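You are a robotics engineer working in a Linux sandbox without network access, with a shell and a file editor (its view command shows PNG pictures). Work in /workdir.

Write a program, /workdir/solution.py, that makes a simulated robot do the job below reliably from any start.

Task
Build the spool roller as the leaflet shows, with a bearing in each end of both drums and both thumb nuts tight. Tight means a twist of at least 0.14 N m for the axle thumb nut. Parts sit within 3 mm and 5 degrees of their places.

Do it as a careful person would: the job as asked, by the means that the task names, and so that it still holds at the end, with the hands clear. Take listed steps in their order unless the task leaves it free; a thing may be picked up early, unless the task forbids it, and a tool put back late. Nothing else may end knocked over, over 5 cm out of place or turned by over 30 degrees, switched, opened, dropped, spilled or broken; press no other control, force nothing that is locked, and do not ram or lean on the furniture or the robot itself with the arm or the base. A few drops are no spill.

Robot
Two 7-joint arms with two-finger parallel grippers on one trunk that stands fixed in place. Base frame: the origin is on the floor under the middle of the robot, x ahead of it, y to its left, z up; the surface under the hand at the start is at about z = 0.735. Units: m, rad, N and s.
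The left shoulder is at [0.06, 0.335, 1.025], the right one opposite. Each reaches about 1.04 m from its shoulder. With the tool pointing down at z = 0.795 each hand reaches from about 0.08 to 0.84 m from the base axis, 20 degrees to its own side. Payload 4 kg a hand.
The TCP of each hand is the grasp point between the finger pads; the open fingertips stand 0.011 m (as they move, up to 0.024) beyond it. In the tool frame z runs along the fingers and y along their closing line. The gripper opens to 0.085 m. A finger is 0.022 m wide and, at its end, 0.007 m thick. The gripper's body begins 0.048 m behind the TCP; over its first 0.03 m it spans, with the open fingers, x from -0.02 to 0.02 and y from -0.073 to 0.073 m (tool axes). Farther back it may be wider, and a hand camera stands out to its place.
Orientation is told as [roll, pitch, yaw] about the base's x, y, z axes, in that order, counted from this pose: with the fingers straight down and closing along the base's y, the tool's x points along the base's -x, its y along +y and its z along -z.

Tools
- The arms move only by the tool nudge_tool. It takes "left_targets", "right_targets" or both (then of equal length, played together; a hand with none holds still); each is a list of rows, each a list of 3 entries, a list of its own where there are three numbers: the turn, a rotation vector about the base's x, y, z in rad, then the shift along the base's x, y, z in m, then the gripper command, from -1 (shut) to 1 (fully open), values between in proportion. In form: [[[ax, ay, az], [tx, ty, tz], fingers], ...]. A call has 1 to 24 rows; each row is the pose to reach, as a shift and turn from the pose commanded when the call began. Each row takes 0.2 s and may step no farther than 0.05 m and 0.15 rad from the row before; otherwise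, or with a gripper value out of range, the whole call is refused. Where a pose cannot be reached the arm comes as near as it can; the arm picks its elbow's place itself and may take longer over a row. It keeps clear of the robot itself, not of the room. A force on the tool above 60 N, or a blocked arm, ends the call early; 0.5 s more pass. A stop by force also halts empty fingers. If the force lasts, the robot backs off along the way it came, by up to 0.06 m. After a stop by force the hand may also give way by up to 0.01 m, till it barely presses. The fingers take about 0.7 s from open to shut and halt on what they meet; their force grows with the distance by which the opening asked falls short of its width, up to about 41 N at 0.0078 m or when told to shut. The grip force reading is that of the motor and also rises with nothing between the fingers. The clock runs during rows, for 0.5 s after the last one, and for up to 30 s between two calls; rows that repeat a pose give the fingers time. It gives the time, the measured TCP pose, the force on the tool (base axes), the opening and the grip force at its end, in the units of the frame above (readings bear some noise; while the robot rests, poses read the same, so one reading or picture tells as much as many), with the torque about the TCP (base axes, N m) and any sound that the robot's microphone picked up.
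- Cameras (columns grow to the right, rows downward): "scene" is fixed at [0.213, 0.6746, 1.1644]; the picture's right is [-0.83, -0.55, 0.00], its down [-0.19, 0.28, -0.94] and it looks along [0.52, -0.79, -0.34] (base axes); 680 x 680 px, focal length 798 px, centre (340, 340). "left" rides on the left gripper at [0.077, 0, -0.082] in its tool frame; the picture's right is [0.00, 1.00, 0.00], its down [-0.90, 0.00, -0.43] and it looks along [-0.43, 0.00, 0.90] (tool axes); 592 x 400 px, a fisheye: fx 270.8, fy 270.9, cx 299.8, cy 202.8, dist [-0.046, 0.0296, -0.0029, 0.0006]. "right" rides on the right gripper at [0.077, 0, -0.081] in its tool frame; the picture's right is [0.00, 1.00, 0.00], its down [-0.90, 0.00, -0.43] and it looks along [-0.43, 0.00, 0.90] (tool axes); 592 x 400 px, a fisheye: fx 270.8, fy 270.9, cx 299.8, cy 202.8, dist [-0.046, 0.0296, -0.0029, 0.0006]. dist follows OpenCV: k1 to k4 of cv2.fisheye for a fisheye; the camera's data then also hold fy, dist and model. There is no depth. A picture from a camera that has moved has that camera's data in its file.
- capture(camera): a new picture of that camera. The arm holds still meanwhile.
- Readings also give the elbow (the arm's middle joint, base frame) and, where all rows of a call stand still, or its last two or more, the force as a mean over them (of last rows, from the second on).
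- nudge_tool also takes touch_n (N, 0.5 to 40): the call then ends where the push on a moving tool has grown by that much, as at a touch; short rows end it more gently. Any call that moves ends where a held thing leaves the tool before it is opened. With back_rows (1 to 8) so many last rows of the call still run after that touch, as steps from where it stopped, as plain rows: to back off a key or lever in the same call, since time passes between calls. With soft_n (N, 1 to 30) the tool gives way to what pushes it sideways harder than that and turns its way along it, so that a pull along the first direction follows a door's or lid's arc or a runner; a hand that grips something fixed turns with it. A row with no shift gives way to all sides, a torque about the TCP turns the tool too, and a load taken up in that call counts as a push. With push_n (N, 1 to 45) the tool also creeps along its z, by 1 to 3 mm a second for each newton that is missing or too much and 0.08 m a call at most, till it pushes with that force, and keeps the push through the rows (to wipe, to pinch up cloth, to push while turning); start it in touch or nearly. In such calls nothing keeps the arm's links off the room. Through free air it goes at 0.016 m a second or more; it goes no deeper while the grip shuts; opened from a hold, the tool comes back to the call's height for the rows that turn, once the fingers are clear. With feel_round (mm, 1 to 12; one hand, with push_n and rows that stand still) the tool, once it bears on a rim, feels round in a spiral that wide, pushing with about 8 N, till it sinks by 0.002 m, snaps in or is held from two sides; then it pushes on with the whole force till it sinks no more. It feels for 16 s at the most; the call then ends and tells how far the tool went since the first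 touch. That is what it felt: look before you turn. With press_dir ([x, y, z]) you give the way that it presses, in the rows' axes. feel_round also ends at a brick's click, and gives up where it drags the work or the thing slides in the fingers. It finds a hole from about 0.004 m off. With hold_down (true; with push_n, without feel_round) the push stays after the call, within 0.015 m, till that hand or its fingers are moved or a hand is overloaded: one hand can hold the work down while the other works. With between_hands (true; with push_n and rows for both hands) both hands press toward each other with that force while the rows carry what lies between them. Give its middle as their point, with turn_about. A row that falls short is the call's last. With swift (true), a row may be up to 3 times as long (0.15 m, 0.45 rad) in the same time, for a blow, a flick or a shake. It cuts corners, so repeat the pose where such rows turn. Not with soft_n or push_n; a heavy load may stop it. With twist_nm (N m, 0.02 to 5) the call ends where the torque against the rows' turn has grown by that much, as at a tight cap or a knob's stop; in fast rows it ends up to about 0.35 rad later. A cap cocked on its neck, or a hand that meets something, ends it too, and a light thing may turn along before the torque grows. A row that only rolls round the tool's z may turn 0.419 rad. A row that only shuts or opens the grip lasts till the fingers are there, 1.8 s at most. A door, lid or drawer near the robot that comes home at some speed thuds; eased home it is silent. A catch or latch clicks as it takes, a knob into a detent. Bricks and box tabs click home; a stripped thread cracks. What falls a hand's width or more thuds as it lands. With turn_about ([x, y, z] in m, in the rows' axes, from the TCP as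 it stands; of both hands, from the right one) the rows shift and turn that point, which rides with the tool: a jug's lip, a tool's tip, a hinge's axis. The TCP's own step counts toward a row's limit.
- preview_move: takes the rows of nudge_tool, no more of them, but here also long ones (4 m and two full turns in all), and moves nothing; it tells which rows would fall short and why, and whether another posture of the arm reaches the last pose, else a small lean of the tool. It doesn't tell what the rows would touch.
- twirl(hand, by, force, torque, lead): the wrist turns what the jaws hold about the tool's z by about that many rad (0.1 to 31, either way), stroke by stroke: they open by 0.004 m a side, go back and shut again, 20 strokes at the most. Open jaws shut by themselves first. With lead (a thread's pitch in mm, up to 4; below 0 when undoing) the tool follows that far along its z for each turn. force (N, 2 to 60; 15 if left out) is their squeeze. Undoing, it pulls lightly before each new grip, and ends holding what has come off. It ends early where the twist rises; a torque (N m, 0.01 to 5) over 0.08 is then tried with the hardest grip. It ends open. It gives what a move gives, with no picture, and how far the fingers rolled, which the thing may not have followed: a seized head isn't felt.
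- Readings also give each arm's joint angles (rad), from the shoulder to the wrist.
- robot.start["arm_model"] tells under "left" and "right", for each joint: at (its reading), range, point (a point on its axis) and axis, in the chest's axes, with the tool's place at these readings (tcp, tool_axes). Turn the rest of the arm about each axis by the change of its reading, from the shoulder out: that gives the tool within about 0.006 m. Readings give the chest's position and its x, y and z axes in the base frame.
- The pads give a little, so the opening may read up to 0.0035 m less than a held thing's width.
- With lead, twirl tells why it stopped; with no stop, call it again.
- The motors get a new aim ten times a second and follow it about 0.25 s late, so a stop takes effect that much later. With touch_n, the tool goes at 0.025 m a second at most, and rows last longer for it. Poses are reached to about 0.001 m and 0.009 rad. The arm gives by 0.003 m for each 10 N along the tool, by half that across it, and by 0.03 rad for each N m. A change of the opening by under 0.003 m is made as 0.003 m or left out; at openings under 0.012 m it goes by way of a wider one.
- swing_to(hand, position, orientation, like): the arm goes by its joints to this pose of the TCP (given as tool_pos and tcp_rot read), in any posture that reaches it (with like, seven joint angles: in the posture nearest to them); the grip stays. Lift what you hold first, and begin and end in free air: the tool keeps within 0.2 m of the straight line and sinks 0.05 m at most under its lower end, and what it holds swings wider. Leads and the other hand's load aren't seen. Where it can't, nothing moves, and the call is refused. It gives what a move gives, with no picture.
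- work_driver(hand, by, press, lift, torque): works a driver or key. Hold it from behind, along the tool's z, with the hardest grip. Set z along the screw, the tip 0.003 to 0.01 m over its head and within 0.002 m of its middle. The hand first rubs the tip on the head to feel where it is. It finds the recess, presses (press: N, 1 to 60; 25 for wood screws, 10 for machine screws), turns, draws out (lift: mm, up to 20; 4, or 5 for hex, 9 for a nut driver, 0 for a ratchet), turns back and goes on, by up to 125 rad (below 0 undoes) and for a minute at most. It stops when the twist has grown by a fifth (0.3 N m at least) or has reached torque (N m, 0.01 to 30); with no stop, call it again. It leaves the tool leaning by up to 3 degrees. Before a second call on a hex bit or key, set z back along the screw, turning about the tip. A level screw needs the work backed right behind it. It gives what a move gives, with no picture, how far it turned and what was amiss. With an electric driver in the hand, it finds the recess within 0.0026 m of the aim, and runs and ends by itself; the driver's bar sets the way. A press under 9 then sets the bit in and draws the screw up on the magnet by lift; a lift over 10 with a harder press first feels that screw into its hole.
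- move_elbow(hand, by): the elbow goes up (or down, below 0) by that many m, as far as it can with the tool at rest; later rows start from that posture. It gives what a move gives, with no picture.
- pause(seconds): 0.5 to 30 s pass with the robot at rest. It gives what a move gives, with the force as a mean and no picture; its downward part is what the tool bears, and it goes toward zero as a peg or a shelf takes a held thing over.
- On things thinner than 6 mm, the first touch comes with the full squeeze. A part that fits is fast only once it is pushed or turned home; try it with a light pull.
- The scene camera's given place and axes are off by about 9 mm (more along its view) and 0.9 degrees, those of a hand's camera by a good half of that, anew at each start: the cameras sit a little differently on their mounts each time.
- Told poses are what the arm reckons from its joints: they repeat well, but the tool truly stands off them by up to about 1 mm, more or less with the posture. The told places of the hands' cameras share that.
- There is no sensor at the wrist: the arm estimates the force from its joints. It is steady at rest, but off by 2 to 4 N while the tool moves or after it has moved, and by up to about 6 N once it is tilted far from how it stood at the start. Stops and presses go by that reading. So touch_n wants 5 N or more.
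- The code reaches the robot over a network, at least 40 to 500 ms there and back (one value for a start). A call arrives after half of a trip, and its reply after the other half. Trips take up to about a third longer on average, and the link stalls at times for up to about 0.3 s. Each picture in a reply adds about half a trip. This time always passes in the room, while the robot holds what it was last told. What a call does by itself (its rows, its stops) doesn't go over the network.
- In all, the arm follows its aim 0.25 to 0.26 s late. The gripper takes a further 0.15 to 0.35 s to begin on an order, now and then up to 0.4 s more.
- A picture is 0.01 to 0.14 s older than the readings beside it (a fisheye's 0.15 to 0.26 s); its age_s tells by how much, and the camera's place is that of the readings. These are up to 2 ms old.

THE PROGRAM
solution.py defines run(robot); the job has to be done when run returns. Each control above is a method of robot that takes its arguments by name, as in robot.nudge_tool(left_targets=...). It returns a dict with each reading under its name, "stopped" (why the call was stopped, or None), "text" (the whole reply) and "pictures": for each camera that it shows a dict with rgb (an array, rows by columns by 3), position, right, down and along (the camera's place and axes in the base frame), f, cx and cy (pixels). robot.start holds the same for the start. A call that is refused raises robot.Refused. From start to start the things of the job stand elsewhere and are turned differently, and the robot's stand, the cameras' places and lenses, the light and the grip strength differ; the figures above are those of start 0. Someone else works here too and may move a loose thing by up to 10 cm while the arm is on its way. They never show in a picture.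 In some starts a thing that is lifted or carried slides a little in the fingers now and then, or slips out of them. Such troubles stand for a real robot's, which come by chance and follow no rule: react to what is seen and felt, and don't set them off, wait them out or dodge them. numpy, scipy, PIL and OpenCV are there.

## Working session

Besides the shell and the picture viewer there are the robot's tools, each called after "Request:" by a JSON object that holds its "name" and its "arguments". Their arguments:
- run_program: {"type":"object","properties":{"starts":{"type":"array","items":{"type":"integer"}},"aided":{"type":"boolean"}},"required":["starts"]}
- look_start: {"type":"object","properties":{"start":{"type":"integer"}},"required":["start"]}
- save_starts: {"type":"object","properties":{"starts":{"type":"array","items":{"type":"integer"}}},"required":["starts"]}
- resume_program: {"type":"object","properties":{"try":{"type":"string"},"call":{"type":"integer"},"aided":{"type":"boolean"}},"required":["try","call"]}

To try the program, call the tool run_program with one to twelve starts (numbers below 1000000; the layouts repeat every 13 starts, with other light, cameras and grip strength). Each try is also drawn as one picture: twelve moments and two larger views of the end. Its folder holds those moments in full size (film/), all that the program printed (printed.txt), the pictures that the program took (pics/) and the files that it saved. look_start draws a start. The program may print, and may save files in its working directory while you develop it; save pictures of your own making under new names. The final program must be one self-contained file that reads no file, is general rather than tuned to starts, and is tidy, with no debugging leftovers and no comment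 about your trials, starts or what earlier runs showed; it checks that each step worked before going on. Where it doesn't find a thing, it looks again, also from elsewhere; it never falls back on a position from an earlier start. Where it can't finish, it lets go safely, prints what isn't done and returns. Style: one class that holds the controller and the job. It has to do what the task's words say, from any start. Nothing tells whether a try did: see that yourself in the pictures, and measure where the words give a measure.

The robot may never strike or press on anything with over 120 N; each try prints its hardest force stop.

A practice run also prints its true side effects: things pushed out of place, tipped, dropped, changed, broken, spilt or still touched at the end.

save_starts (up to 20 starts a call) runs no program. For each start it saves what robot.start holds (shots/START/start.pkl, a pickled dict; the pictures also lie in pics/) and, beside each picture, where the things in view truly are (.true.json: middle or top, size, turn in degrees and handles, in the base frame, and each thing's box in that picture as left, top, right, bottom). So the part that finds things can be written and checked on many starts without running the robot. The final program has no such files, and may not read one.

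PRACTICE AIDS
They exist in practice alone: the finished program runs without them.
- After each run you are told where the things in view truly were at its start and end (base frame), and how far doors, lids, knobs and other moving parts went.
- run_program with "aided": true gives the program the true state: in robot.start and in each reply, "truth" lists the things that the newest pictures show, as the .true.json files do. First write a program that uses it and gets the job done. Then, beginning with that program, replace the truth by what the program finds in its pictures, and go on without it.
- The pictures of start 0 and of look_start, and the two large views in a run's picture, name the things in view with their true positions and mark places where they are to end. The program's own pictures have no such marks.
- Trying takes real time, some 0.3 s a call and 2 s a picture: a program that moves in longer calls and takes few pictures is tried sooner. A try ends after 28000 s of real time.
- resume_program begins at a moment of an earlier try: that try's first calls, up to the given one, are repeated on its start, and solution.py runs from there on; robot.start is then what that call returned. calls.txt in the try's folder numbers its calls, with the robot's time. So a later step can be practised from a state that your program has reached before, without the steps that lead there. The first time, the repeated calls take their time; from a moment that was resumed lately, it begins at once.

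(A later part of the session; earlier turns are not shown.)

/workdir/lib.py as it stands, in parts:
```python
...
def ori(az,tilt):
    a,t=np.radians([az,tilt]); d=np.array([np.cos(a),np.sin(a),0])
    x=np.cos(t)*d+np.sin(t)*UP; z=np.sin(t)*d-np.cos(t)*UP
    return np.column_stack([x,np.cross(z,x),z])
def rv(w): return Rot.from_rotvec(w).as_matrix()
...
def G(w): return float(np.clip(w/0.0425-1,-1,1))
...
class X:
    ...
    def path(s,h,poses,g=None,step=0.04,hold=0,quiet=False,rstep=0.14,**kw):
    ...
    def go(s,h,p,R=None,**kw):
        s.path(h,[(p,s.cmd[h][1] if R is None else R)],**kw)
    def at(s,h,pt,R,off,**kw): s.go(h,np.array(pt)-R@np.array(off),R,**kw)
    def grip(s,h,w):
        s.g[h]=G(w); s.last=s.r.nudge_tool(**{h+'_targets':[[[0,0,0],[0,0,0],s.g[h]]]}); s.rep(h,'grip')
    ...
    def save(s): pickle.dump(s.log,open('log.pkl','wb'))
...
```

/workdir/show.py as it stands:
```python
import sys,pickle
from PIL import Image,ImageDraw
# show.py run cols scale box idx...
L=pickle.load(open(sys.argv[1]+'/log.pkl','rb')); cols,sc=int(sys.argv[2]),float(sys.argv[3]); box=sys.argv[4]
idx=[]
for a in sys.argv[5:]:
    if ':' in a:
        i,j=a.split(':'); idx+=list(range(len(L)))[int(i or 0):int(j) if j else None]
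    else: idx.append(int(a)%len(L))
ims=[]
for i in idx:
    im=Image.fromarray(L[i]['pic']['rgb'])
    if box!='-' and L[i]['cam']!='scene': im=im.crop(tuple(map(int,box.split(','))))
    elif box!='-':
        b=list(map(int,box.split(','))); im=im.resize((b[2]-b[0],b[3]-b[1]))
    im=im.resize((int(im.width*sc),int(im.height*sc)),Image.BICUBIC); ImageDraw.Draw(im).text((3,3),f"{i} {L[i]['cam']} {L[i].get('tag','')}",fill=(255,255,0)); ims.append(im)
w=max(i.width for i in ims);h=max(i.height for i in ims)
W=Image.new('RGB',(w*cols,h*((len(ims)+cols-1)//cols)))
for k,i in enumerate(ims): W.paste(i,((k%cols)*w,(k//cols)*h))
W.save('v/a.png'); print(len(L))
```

View /workdir/v/a.png

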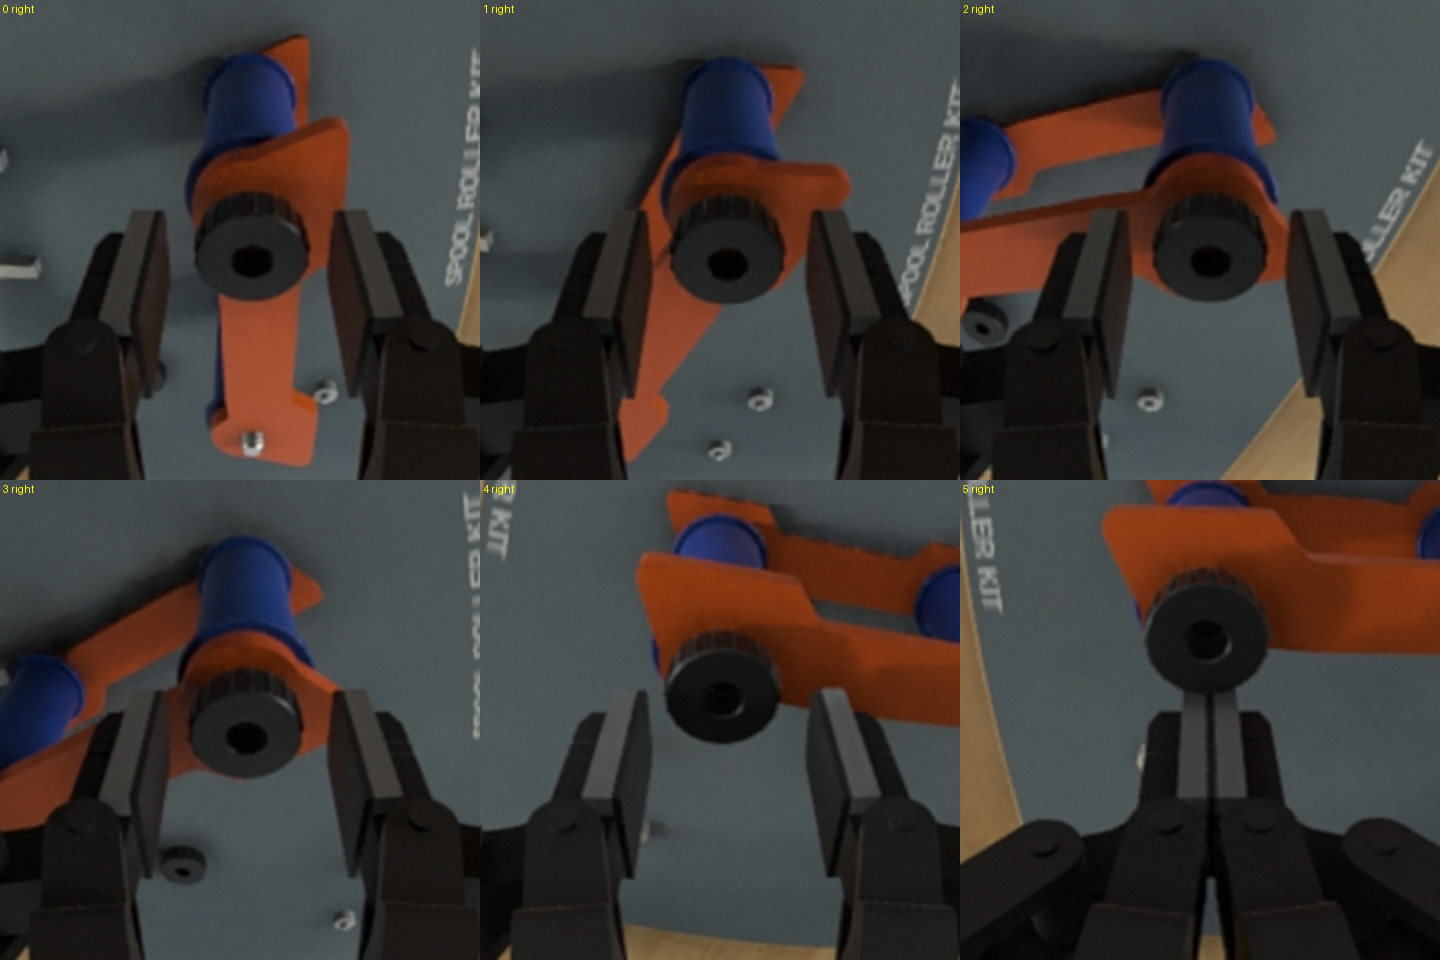

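```bash
cd /workdir; cat > solution.py <<'E'
import sys; sys.path.insert(0,'/workdir')
from lib import *
Z=lambda z:np.array([0,0,z])
def run(robot):
    x=X(robot); T={}
    def cap(h,names=('axle cheek',)):
        r=x.cap(h); T['all']=r['truth']
        for t in r['truth']:
            if t['name']=='axle cheek' or ('nut' in t['name'] and t['centre'][2]>0.8): print('   ',t['name'],t['centre'],t['yaw'],t['tilt'],t['foot_top_z'])
    h='left'; R=ori(-65,58); D=np.array([0.661,0.070,0.785]); od=[0,0,0.012]
    x.at(h,D-R[:,2]*0.15+Z(0.03),R,od,g=G(0.06))
    x.at(h,D-R[:,2]*0.05,R,od); cap(h)
    x.at(h,D,R,od,step=0.01); cap(h)
    x.grip(h,0); cap(h); x.cap('scene')
    h='right'; tot=0
    def roll(a,dz=0,**kw):
        p,R=x.cmd[h]; n=int(np.ceil(abs(a)/1.0))
        x.path(h,[(p+Z(dz*(i+1)/n),R@rv([0,0,a*(i+1)/n])) for i in range(n)],quiet=True,rstep=0.14 if a>0 else 0.4,**kw)
        L=x.last; print('roll',round(a,2),'t',L['time'],'q7',L['right_joint angles'][6],'p',L['right_tool_pos'],'F',L['right_force'],'T',L['right_torque'],'LF',L['left_force'],'w',L['right_grip_width'],(L['stopped'] or '')[:70],[k for k in L if 'sound' in k or 'hear' in k])
        return L['stopped']
    print(x.last['right_joint angles'])
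    roll(2.8,-0.0005); cap(h)
    for k in range(5):
        x.grip(h,0.034); roll(-5.6); x.grip(h,0); 
        for j in range(4):
            st=roll(1.4,-0.00125*1.4/6.283,twist_nm=0.25)
            if st: break
        cap(h)
        if st: break
    x.cap('scene')
    x.save()
E
```

```text
(no output)
```

Request:
{"name": "resume_program", "arguments": {"try": "008_start10", "call": 174, "aided": true}}

```text
start 10: the program ran to its end; ended at 327 s after 58 calls; force stops 0; side effects: roller drum0 is still touched; roller nut1 is still touched; picture: runs/010_start10/film.png
truly, at the start (base frame, m): drum bearing middle [0.635, 0.155, 0.756], turned -90.0 degrees; roller drum middle [0.723, 0.305, 0.783], turned -168.0 degrees; drum bearing middle [0.655, 0.215, 0.756], turned -90.0 degrees; drum bearing middle [0.635, -0.115, 0.756], turned -90.0 degrees; roller drum middle [0.682, -0.231, 0.783], turned -74.0 degrees; drum bearing middle [0.655, -0.175, 0.756], turned -90.0 degrees; loose cheek middle [0.786, 0.02, 0.758], turned -90.0 degrees; axle thumb nut middle [0.736, 0.125, 0.753], turned 102.0 degrees; axle thumb nut middle [0.584, -0.108, 0.753], turned 162.0 degrees; axle cheek middle [0.666, 0.02, 0.794], turned -90.0 degrees; spool roller kit board middle [0.705, 0.02, 0.746], turned -90.0 degrees
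truly, at the end (base frame, m): roller drum middle [0.662, 0.069, 0.791], turned -165.0 degrees; roller drum middle [0.664, -0.031, 0.791], turned -72.0 degrees; loose cheek middle [0.659, 0.02, 0.832], turned -89.0 degrees; axle thumb nut middle [0.736, 0.125, 0.753], turned 102.0 degrees; axle thumb nut middle [0.664, -0.031, 0.844], turned 158.0 degrees; axle cheek middle [0.659, 0.019, 0.794], turned -89.0 degrees; spool roller kit board middle [0.705, 0.02, 0.746], turned -90.0 degrees; leaflet middle [0.973, 0.007, 0.868], turned -93.0 degrees
 -0.0323, 0.868] F [-1.0, -1.1, 0.7] T [0.15, -0.01, -0.06] LF [-1.6, 1.2, 3.2] w 0.0344  []
grip right t 282.4 p [ 0.6688 -0.0318  0.868 ] F [-0.3, -0.2, 1.2] T [0.11, 0.04, -0.01] w 0.0239 f 38.5  
roll 1.4 t 285.1 q7 1.03 p [0.669, -0.0318, 0.8677] F [0.2, -0.1, -0.3] T [-0.07, 0.01, 0.06] LF [-1.3, 1.0, 3.4] w 0.0239  []
roll 1.4 t 287.6 q7 -0.318 p [0.6686, -0.0318, 0.8674] F [-0.3, -0.9, -0.5] T [0.04, -0.15, -0.11] LF [-1.2, 1.1, 3.4] w 0.0239  []
roll 1.4 t 290.6 q7 -1.662 p [0.6687, -0.0315, 0.867] F [-0.4, -0.1, 0.2] T [0.01, -0.07, 0.0] LF [-1.5, 1.2, 3.3] w 0.0239  []
roll 1.4 t 293.3 q7 -2.99 p [0.6687, -0.0316, 0.8667] F [-0.6, -0.3, 1.2] T [-0.13, -0.02, -0.05] LF [-1.3, 1.1, 3.4] w 0.0239  []
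    axle thumb nut [0.669, -0.031, 0.845] 117.0 0 [0.838, 0.852]
    axle cheek [0.661, 0.019, 0.794] -86.0 0 [0.746, 0.842]
grip right t 295.9 p [ 0.6687 -0.0315  0.8667] F [-0.4, 0.0, 1.2] T [-0.14, -0.04, -0.03] w 0.034 f 0.1  
roll -5.6 t 302.0 q7 2.382 p [0.6692, -0.0326, 0.8668] F [-1.2, -0.4, -0.8] T [-0.07, -0.18, 0.02] LF [-1.7, 1.5, 2.8] w 0.034  []
grip right t 303.2 p [ 0.6693 -0.0318  0.8667] F [-0.3, -0.5, -1.2] T [-0.02, -0.05, 0.06] w 0.0248 f 37.9  
roll 1.4 t 305.8 q7 1.023 p [0.6687, -0.0324, 0.8668] F [-1.1, 0.5, -0.1] T [-0.04, -0.02, -0.03] LF [-1.7, 1.6, 2.6] w 0.0248  []
roll 1.4 t 308.4 q7 -0.325 p [0.6688, -0.0315, 0.8662] F [0.1, 0.0, 0.5] T [-0.07, 0.12, -0.02] LF [-1.8, 1.5, 2.1] w 0.0248  []
roll 1.4 t 311.1 q7 -1.677 p [0.6689, -0.0317, 0.8659] F [-0.4, 0.8, -0.7] T [0.07, 0.05, 0.06] LF [-1.5, 1.0, 2.4] w 0.0248  []
roll 1.4 t 314.1 q7 -2.988 p [0.6676, -0.0312, 0.8656] F [-3.2, -2.0, 1.0] T [0.13, 0.03, 0.27] LF [2.3, 1.4, 2.5] w 0.0248  []
    axle thumb nut [0.667, -0.03, 0.844] 157.0 1 [0.837, 0.851]
    axle cheek [0.661, 0.019, 0.794] -88.0 1 [0.746, 0.843]
grip right t 316.6 p [ 0.6691 -0.0325  0.8656] F [-0.6, -0.8, 1.0] T [-0.06, -0.01, 0.04] w 0.0344 f 0.0  
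roll -5.6 t 322.7 q7 2.375 p [0.6692, -0.0325, 0.8652] F [-0.4, -2.6, 0.2] T [0.38, -0.01, -0.05] LF [-0.4, 2.5, 2.7] w 0.0344  []
grip right t 324.0 p [ 0.6689 -0.0319  0.8653] F [-0.8, -1.7, 0.5] T [0.25, -0.13, -0.01] w 0.0244 f 37.8  
roll 1.4 t 325.1 q7 2.211 p [0.6685, -0.0325, 0.8651] F [1.3, -1.8, 0.2] T [0.01, -0.05, -0.11] LF [-2.5, 3.5, 2.8] w 0.0239 stopped in row 3 (right hand): the torque grew by the amount asked; th []
    axle thumb nut [0.664, -0.031, 0.844] 158.0 0 [0.837, 0.851]
    axle cheek [0.659, 0.019, 0.794] -89.0 0 [0.746, 0.843]
```

```bash
cd /workdir; D=$(ls -d runs/* | tail -1); head -42 $D/printed.txt | cut -c1-190; python3 show.py $D 3 0.8 - 0:5 -1
```

```text
err [-0.  -0.2  0.2] [ 0.002 -0.003 -0.001] left t 214.9 p [0.6029 0.1943 0.901 ] F [-0.4, 2.4, 0.8] T [-0.06, -0.27, 0.14] w 0.0601 f 0.0  
err [0.3 0.5 0.1] [ 0.     0.    -0.002] left t 216.9 p [0.6391 0.1182 0.818 ] F [-1.0, 3.0, 1.8] T [-0.23, -0.37, 0.33] w 0.0601 f 0.1  
    axle thumb nut [0.669, -0.031, 0.849] 160.0 0 [0.842, 0.856]
    axle cheek [0.661, 0.019, 0.795] -86.0 0 [0.746, 0.843]
err [ 0.3 -0.  -0.1] [ 0.  0. -0.] left t 220.1 p [0.657  0.0792 0.7913] F [-1.1, 3.3, 3.1] T [-0.05, -0.12, 0.3] w 0.0601 f 0.1  
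    axle thumb nut [0.669, -0.031, 0.849] 160.0 0 [0.842, 0.856]
    axle cheek [0.661, 0.019, 0.795] -86.0 0 [0.746, 0.843]
grip left t 223.7 p [0.657  0.0794 0.7917] F [-0.8, 3.2, 3.4] T [-0.03, -0.12, 0.28] w 0.0295 f 37.5  
    axle thumb nut [0.669, -0.031, 0.849] 160.0 0 [0.842, 0.856]
    axle cheek [0.661, 0.019, 0.794] -86.0 0 [0.746, 0.843]
[0.426, 1.066, -0.099, 0.663, 0.089, 1.415, -0.141]
roll 2.8 t 230.6 q7 -2.777 p [0.6688, -0.0318, 0.8702] F [-1.3, -1.3, -0.4] T [0.12, -0.23, 0.0] LF [-0.9, 2.5, 3.0] w 0.0244  []
    axle thumb nut [0.669, -0.03, 0.848] -1.0 0 [0.841, 0.855]
    axle cheek [0.662, 0.019, 0.794] -86.0 0 [0.746, 0.843]
grip right t 233.1 p [ 0.6689 -0.0318  0.8701] F [-1.4, -1.0, -0.5] T [0.11, -0.24, 0.02] w 0.034 f 0.0  
roll -5.6 t 239.1 q7 2.417 p [0.6692, -0.0322, 0.8701] F [-1.2, -0.6, -0.3] T [-0.07, -0.15, -0.07] LF [-1.4, 1.9, 2.6] w 0.034  []
grip right t 240.3 p [ 0.669  -0.0315  0.8699] F [-1.3, 0.1, -0.8] T [-0.04, -0.18, -0.02] w 0.0248 f 38.0  
roll 1.4 t 242.9 q7 1.072 p [0.6689, -0.0317, 0.8696] F [-0.9, -0.2, 1.4] T [0.05, 0.13, -0.04] LF [-1.2, 1.3, 3.0] w 0.0248  []
roll 1.4 t 245.5 q7 -0.278 p [0.6686, -0.0318, 0.8693] F [-0.6, 0.2, 0.2] T [-0.11, -0.09, -0.05] LF [-1.1, 1.2, 3.0] w 0.0248  []
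roll 1.4 t 248.2 q7 -1.604 p [0.6688, -0.0318, 0.8689] F [-0.7, -1.2, -0.6] T [0.02, -0.02, 0.0] LF [-1.1, 1.2, 2.9] w 0.0248  []
roll 1.4 t 250.8 q7 -2.929 p [0.6687, -0.0318, 0.8687] F [-1.7, 0.2, 1.6] T [0.07, -0.01, -0.13] LF [-1.2, 1.2, 3.0] w 0.0248  []
    axle thumb nut [0.669, -0.031, 0.847] 38.0 0 [0.84, 0.854]
    axle cheek [0.661, 0.019, 0.794] -86.0 0 [0.746, 0.843]
grip right t 253.3 p [ 0.6687 -0.0318  0.8686] F [-0.9, -0.5, 1.7] T [0.04, -0.11, -0.11] w 0.0336 f 0.0  
roll -5.6 t 259.7 q7 2.409 p [0.6688, -0.0321, 0.8691] F [0.3, -0.8, -0.2] T [-0.03, 0.01, 0.02] LF [-1.3, 1.7, 2.7] w 0.0336  []
grip right t 260.9 p [ 0.6689 -0.0317  0.8697] F [0.8, 1.2, 0.5] T [-0.14, -0.03, -0.03] w 0.0244 f 37.7  
roll 1.4 t 263.5 q7 1.054 p [0.6687, -0.0319, 0.8694] F [1.0, 0.8, 1.2] T [-0.07, 0.16, 0.05] LF [-1.1, 1.7, 3.2] w 0.0244  []
roll 1.4 t 266.2 q7 -0.288 p [0.6685, -0.0318, 0.8691] F [0.3, 0.0, 2.3] T [-0.05, -0.01, -0.03] LF [-1.1, 1.5, 3.0] w 0.0244  []
roll 1.4 t 268.8 q7 -1.611 p [0.6686, -0.0316, 0.8688] F [-0.1, -1.5, 2.7] T [0.2, -0.03, -0.1] LF [-1.1, 1.6, 3.1] w 0.0244  []
roll 1.4 t 272.6 q7 -2.934 p [0.6689, -0.0316, 0.8686] F [-0.6, -0.9, 3.0] T [0.15, -0.1, -0.01] LF [-1.2, 1.6, 3.1] w 0.0244  []
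    axle thumb nut [0.669, -0.031, 0.846] 78.0 0 [0.839, 0.853]
    axle cheek [0.661, 0.019, 0.794] -86.0 0 [0.746, 0.843]
grip right t 275.1 p [ 0.6687 -0.0319  0.8678] F [-0.2, 0.0, 0.5] T [-0.02, -0.09, -0.08] w 0.0344 f 0.0  
roll -5.6 t 281.2 q7 2.388 p [0.6687, -0.0323, 0.868] F [-1.0, -1.1, 0.7] T [0.15, -0.01, -0.06] LF [-1.6, 1.2, 3.2] w 0.0344  []
grip right t 282.4 p [ 0.6688 -0.0318  0.868 ] F [-0.3, -0.2, 1.2] T [0.11, 0.04, -0.01] w 0.0239 f 38.5  
roll 1.4 t 285.1 q7 1.03 p [0.669, -0.0318, 0.8677] F [0.2, -0.1, -0.3] T [-0.07, 0.01, 0.06] LF [-1.3, 1.0, 3.4] w 0.0239  []
roll 1.4 t 287.6 q7 -0.318 p [0.6686, -0.0318, 0.8674] F [-0.3, -0.9, -0.5] T [0.04, -0.15, -0.11] LF [-1.2, 1.1, 3.4] w 0.0239  []
roll 1.4 t 290.6 q7 -1.662 p [0.6687, -0.0315, 0.867] F [-0.4, -0.1, 0.2] T [0.01, -0.07, 0.0] LF [-1.5, 1.2, 3.3] w 0.0239  []
roll 1.4 t 293.3 q7 -2.99 p [0.6687, -0.0316, 0.8667] F [-0.6, -0.3, 1.2] T [-0.13, -0.02, -0.05] LF [-1.3, 1.1, 3.4] w 0.0239  []
    axle thumb nut [0.669, -0.031, 0.845] 117.0 0 [0.838, 0.852]
    axle cheek [0.661, 0.019, 0.794] -86.0 0 [0.746, 0.842]
grip right t 295.9 p [ 0.6687 -0.0315  0.8667] F [-0.4, 0.0, 1.2] T [-0.14, -0.04, -0.03] w 0.034 f 0.1  
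11
```

View /workdir/v/a.png

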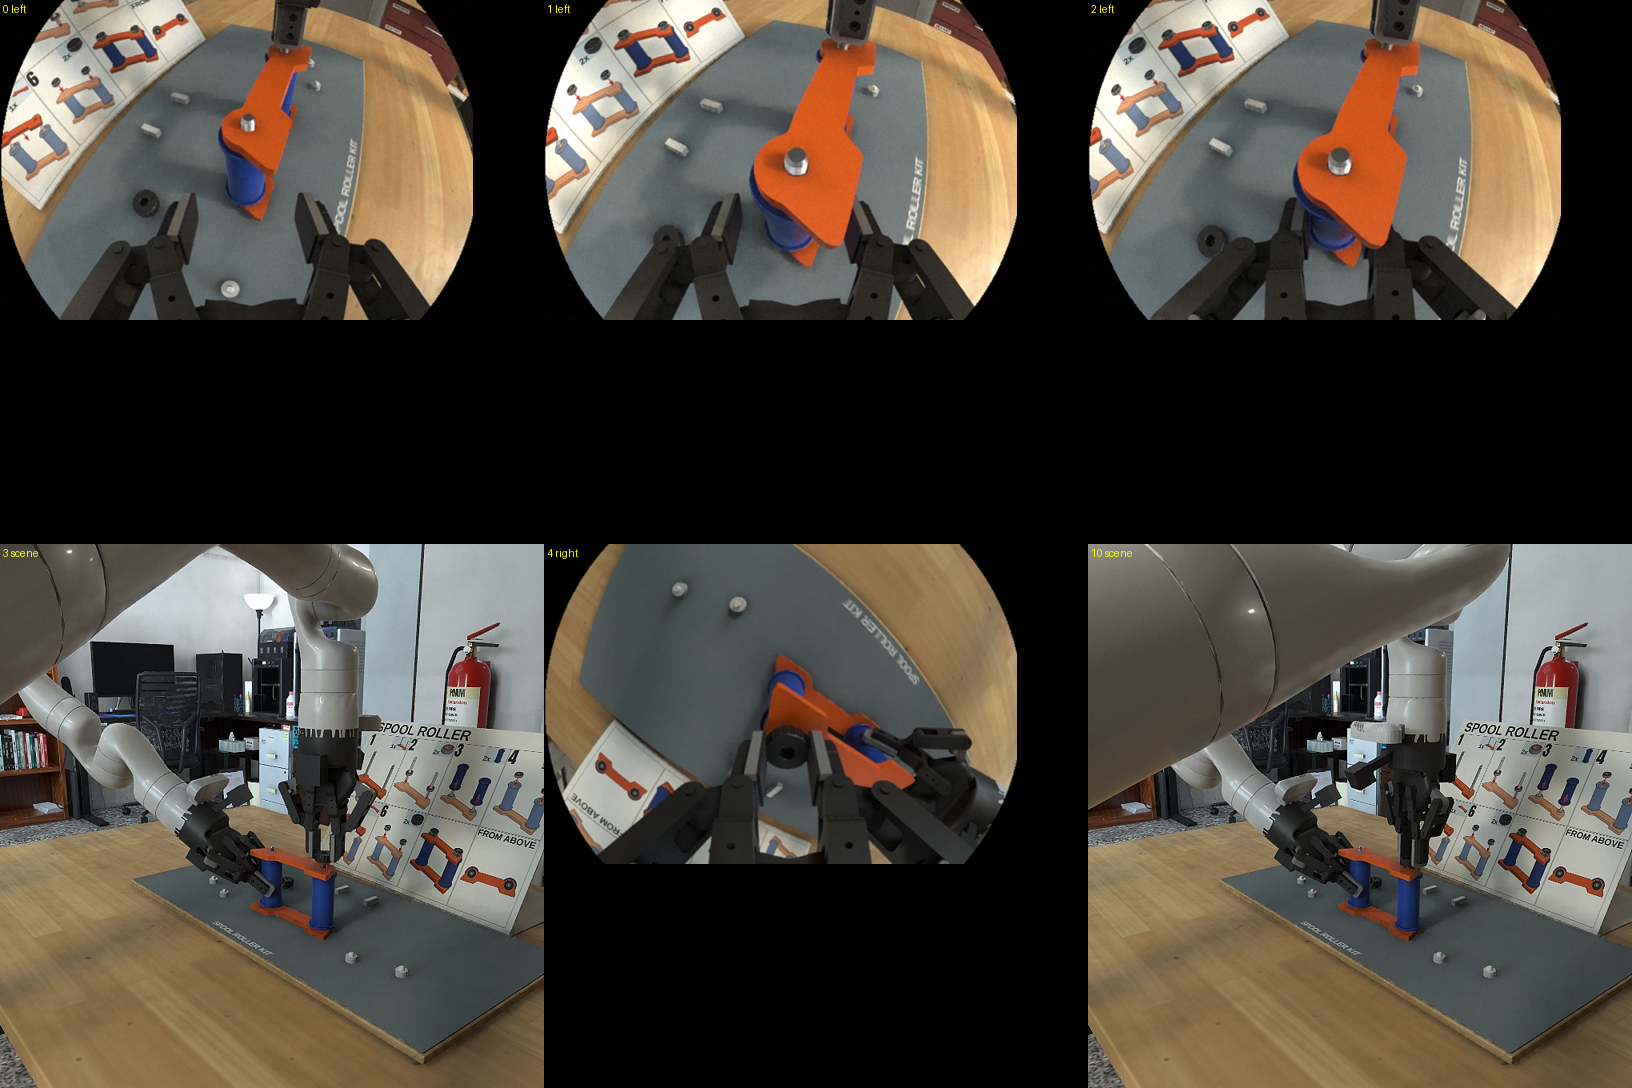

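```bash
cd /workdir; tail -4 runs/010_start10/calls.txt; cat > solution.py <<'E'
import sys; sys.path.insert(0,'/workdir')
from lib import *
Z=lambda z:np.array([0,0,z])
def run(robot):
    x=X(robot); T={}
    def cap(h,names=('axle cheek',)):
        r=x.cap(h); T['all']=r['truth']
        for t in r['truth']:
            if t['name']=='axle cheek' or ('nut' in t['name'] and t['centre'][2]>0.8): print('   ',t['name'],t['centre'],t['yaw'],t['tilt'],t['foot_top_z'])
    h='right'
    def show(a):
        L=x.last; print(a,'t',L['time'],'yaw',L['right_tcp_rot'][2],'p',L['right_tool_pos'],'F',L['right_force'],'T',L['right_torque'],'LF',L['left_force'],'LT',L['left_torque'],'w',L['right_grip_width'],(L['stopped'] or '')[:70],[(k,L[k]) for k in L if not k.startswith(('left','right','chest','stopped')) and k not in('text','time','stopped','truth','pictures')])
    x.grip(h,0.045); cap(h)
    x.go(h,[0.6645,-0.032,0.866],ori(105,0)); show('open')
    x.grip(h,0); show('shut'); cap(h)
    for k in range(14):
        p,R=x.cmd[h]; x.go(h,p,R@rv([0,0,0.04]),quiet=True); show(k)
        if k%4==3: cap(h)
    cap(h)
    x.grip(h,0.045); show('open'); cap(h)
    x.save()
E
```

```text
229 325.1 s nudge_tool
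230 326.2 s pause
231 326.3 s capture
232 326.5 s capture
```

Request:
{"name": "resume_program", "arguments": {"try": "010_start10", "call": 229, "aided": true}}

```text
start 10: the program ran to its end; ended at 353 s after 32 calls; force stops 0; side effects: roller drum0 is still touched; picture: runs/011_start10/film.png
truly, at the start (base frame, m): drum bearing middle [0.635, 0.155, 0.756], turned -90.0 degrees; roller drum middle [0.723, 0.305, 0.783], turned -168.0 degrees; drum bearing middle [0.655, 0.215, 0.756], turned -90.0 degrees; drum bearing middle [0.635, -0.115, 0.756], turned -90.0 degrees; roller drum middle [0.682, -0.231, 0.783], turned -74.0 degrees; drum bearing middle [0.655, -0.175, 0.756], turned -90.0 degrees; loose cheek middle [0.786, 0.02, 0.758], turned -90.0 degrees; axle thumb nut middle [0.736, 0.125, 0.753], turned 102.0 degrees; axle thumb nut middle [0.584, -0.108, 0.753], turned 162.0 degrees; axle cheek middle [0.666, 0.02, 0.794], turned -90.0 degrees; spool roller kit board middle [0.705, 0.02, 0.746], turned -90.0 degrees
truly, at the end (base frame, m): roller drum middle [0.663, 0.07, 0.791], turned -165.0 degrees; roller drum middle [0.662, -0.031, 0.791], turned -74.0 degrees; loose cheek middle [0.659, 0.02, 0.833], turned -90.0 degrees; axle thumb nut middle [0.736, 0.125, 0.753], turned 102.0 degrees; axle thumb nut middle [0.663, -0.031, 0.844], turned 156.0 degrees; axle cheek middle [0.658, 0.019, 0.794], turned -90.0 degrees; spool roller kit board middle [0.705, 0.02, 0.746], turned -90.0 degrees; leaflet middle [0.973, 0.007, 0.868], turned -93.0 degrees
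.52] w 0.0244  []
3 t 336.4 yaw -1.449 p [0.6625, -0.0311, 0.8662] F [-3.5, -3.2, -0.2] T [0.21, 0.14, 0.39] LF [1.8, 2.7, 2.4] LT [-0.08, -0.29, 0.51] w 0.0248  []
    axle thumb nut [0.662, -0.029, 0.844] 153.0 1 [0.837, 0.851]
    axle cheek [0.66, 0.021, 0.794] -92.0 1 [0.746, 0.843]
4 t 338.6 yaw -1.493 p [0.6623, -0.0315, 0.8662] F [-4.1, -1.8, 2.4] T [0.04, 0.16, 0.33] LF [1.5, 2.9, 2.3] LT [-0.11, -0.32, 0.52] w 0.0248  []
5 t 339.4 yaw -1.534 p [0.6624, -0.0319, 0.8662] F [-4.8, -2.3, 1.5] T [0.08, 0.01, 0.3] LF [1.4, 3.2, 2.3] LT [-0.11, -0.33, 0.51] w 0.0248  []
6 t 340.2 yaw -1.574 p [0.6626, -0.032, 0.8662] F [-4.6, -2.1, 0.7] T [-0.09, 0.05, 0.19] LF [1.3, 3.4, 2.3] LT [-0.12, -0.29, 0.53] w 0.0248  []
7 t 341.0 yaw -1.616 p [0.6629, -0.0318, 0.866] F [-3.1, -1.7, 2.1] T [-0.06, 0.11, 0.16] LF [0.8, 3.4, 2.3] LT [-0.11, -0.32, 0.5] w 0.0244  []
    axle thumb nut [0.663, -0.029, 0.844] 154.0 1 [0.837, 0.851]
    axle cheek [0.66, 0.021, 0.794] -92.0 1 [0.746, 0.843]
8 t 343.1 yaw -1.662 p [0.6632, -0.0318, 0.866] F [-3.7, -1.5, 1.5] T [-0.08, 0.06, 0.12] LF [0.3, 4.2, 2.3] LT [-0.13, -0.18, 0.47] w 0.0244  []
9 t 343.9 yaw -1.696 p [0.6633, -0.0316, 0.8661] F [-2.8, -1.3, 0.9] T [-0.14, -0.02, 0.25] LF [0.0, 4.3, 2.4] LT [-0.15, -0.2, 0.44] w 0.0239  []
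10 t 344.7 yaw -1.731 p [0.6633, -0.0314, 0.866] F [-3.7, -1.3, 1.1] T [-0.1, -0.14, 0.23] LF [0.3, 4.1, 2.4] LT [-0.13, -0.17, 0.43] w 0.0239  []
11 t 345.6 yaw -1.77 p [0.6629, -0.0313, 0.866] F [-4.5, -1.1, -0.2] T [-0.04, -0.05, 0.35] LF [1.4, 3.9, 2.5] LT [-0.13, -0.15, 0.45] w 0.0239  []
    axle thumb nut [0.663, -0.029, 0.844] 154.0 1 [0.837, 0.851]
    axle cheek [0.659, 0.021, 0.794] -91.0 1 [0.746, 0.843]
12 t 347.8 yaw -1.81 p [0.6624, -0.031, 0.8661] F [-4.3, -1.8, 1.1] T [0.05, 0.08, 0.42] LF [1.9, 3.7, 2.6] LT [0.01, -0.13, 0.36] w 0.0239  []
13 t 348.7 yaw -1.85 p [0.662, -0.0308, 0.866] F [-4.4, -1.5, 1.0] T [0.27, -0.07, 0.4] LF [2.8, 3.9, 2.6] LT [0.05, -0.1, 0.5] w 0.0244  []
    axle thumb nut [0.662, -0.029, 0.844] 153.0 1 [0.837, 0.851]
    axle cheek [0.659, 0.021, 0.794] -92.0 1 [0.746, 0.843]
grip right t 351.3 p [ 0.6636 -0.031   0.8661] F [-0.7, 0.1, -0.1] T [-0.13, 0.06, -0.09] w 0.0452 f 0.0  
open t 351.3 yaw -1.868 p [0.6636, -0.031, 0.8661] F [-0.7, 0.1, -0.1] T [-0.13, 0.06, -0.09] LF [-2.4, 2.9, 1.4] LT [-0.16, -0.5, 0.31] w 0.0452  []
    axle thumb nut [0.663, -0.031, 0.844] 156.0 0 [0.837, 0.851]
    axle cheek [0.658, 0.019, 0.794] -90.0 0 [0.746, 0.843]
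```

```bash
cd /workdir; D=$(ls -d runs/* | tail -1); head -22 $D/printed.txt | cut -c1-220
```

```text
grip right t 326.3 p [ 0.6677 -0.0319  0.8653] F [-0.7, -1.6, -0.4] T [0.17, -0.01, 0.0] w 0.0452 f 0.0  
    axle thumb nut [0.664, -0.03, 0.844] 157.0 0 [0.837, 0.851]
    axle cheek [0.659, 0.02, 0.794] -89.0 0 [0.746, 0.843]
err [-0.3  0.5  0.7] [-0.001  0.002  0.005] right t 330.0 p [ 0.6642 -0.0315  0.8667] F [-1.2, -0.8, -0.5] T [0.12, -0.19, -0.12] w 0.0452 f 0.0  
open t 330.0 yaw -1.304 p [0.6642, -0.0315, 0.8667] F [-1.2, -0.8, -0.5] T [0.12, -0.19, -0.12] LF [-1.7, 3.5, 2.6] LT [-0.05, -0.29, 0.19] w 0.0452  []
grip right t 331.9 p [ 0.6641 -0.0314  0.8662] F [-1.5, -1.3, 0.2] T [0.1, -0.19, -0.05] w 0.0244 f 37.4  
shut t 331.9 yaw -1.302 p [0.6641, -0.0314, 0.8662] F [-1.5, -1.3, 0.2] T [0.1, -0.19, -0.05] LF [-1.9, 3.7, 2.6] LT [-0.01, -0.35, 0.25] w 0.0244  []
    axle thumb nut [0.664, -0.03, 0.844] 157.0 0 [0.837, 0.851]
    axle cheek [0.659, 0.02, 0.794] -89.0 0 [0.746, 0.843]
0 t 334.0 yaw -1.333 p [0.6636, -0.0308, 0.8663] F [-1.1, -0.2, 0.3] T [-0.06, 0.06, 0.24] LF [0.3, 3.1, 2.5] LT [0.04, -0.42, 0.47] w 0.0244  []
1 t 334.8 yaw -1.37 p [0.6625, -0.0304, 0.8662] F [-3.2, -0.7, 0.3] T [0.03, 0.17, 0.4] LF [1.5, 2.8, 2.3] LT [-0.08, -0.22, 0.53] w 0.0244  []
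2 t 335.6 yaw -1.408 p [0.662, -0.0307, 0.8662] F [-2.8, -1.1, 1.1] T [0.02, 0.08, 0.4] LF [1.7, 2.8, 2.3] LT [-0.11, -0.37, 0.52] w 0.0244  []
3 t 336.4 yaw -1.449 p [0.6625, -0.0311, 0.8662] F [-3.5, -3.2, -0.2] T [0.21, 0.14, 0.39] LF [1.8, 2.7, 2.4] LT [-0.08, -0.29, 0.51] w 0.0248  []
    axle thumb nut [0.662, -0.029, 0.844] 153.0 1 [0.837, 0.851]
    axle cheek [0.66, 0.021, 0.794] -92.0 1 [0.746, 0.843]
4 t 338.6 yaw -1.493 p [0.6623, -0.0315, 0.8662] F [-4.1, -1.8, 2.4] T [0.04, 0.16, 0.33] LF [1.5, 2.9, 2.3] LT [-0.11, -0.32, 0.52] w 0.0248  []
5 t 339.4 yaw -1.534 p [0.6624, -0.0319, 0.8662] F [-4.8, -2.3, 1.5] T [0.08, 0.01, 0.3] LF [1.4, 3.2, 2.3] LT [-0.11, -0.33, 0.51] w 0.0248  []
6 t 340.2 yaw -1.574 p [0.6626, -0.032, 0.8662] F [-4.6, -2.1, 0.7] T [-0.09, 0.05, 0.19] LF [1.3, 3.4, 2.3] LT [-0.12, -0.29, 0.53] w 0.0248  []
7 t 341.0 yaw -1.616 p [0.6629, -0.0318, 0.866] F [-3.1, -1.7, 2.1] T [-0.06, 0.11, 0.16] LF [0.8, 3.4, 2.3] LT [-0.11, -0.32, 0.5] w 0.0244  []
    axle thumb nut [0.663, -0.029, 0.844] 154.0 1 [0.837, 0.851]
    axle cheek [0.66, 0.021, 0.794] -92.0 1 [0.746, 0.843]
8 t 343.1 yaw -1.662 p [0.6632, -0.0318, 0.866] F [-3.7, -1.5, 1.5] T [-0.08, 0.06, 0.12] LF [0.3, 4.2, 2.3] LT [-0.13, -0.18, 0.47] w 0.0244  []
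```

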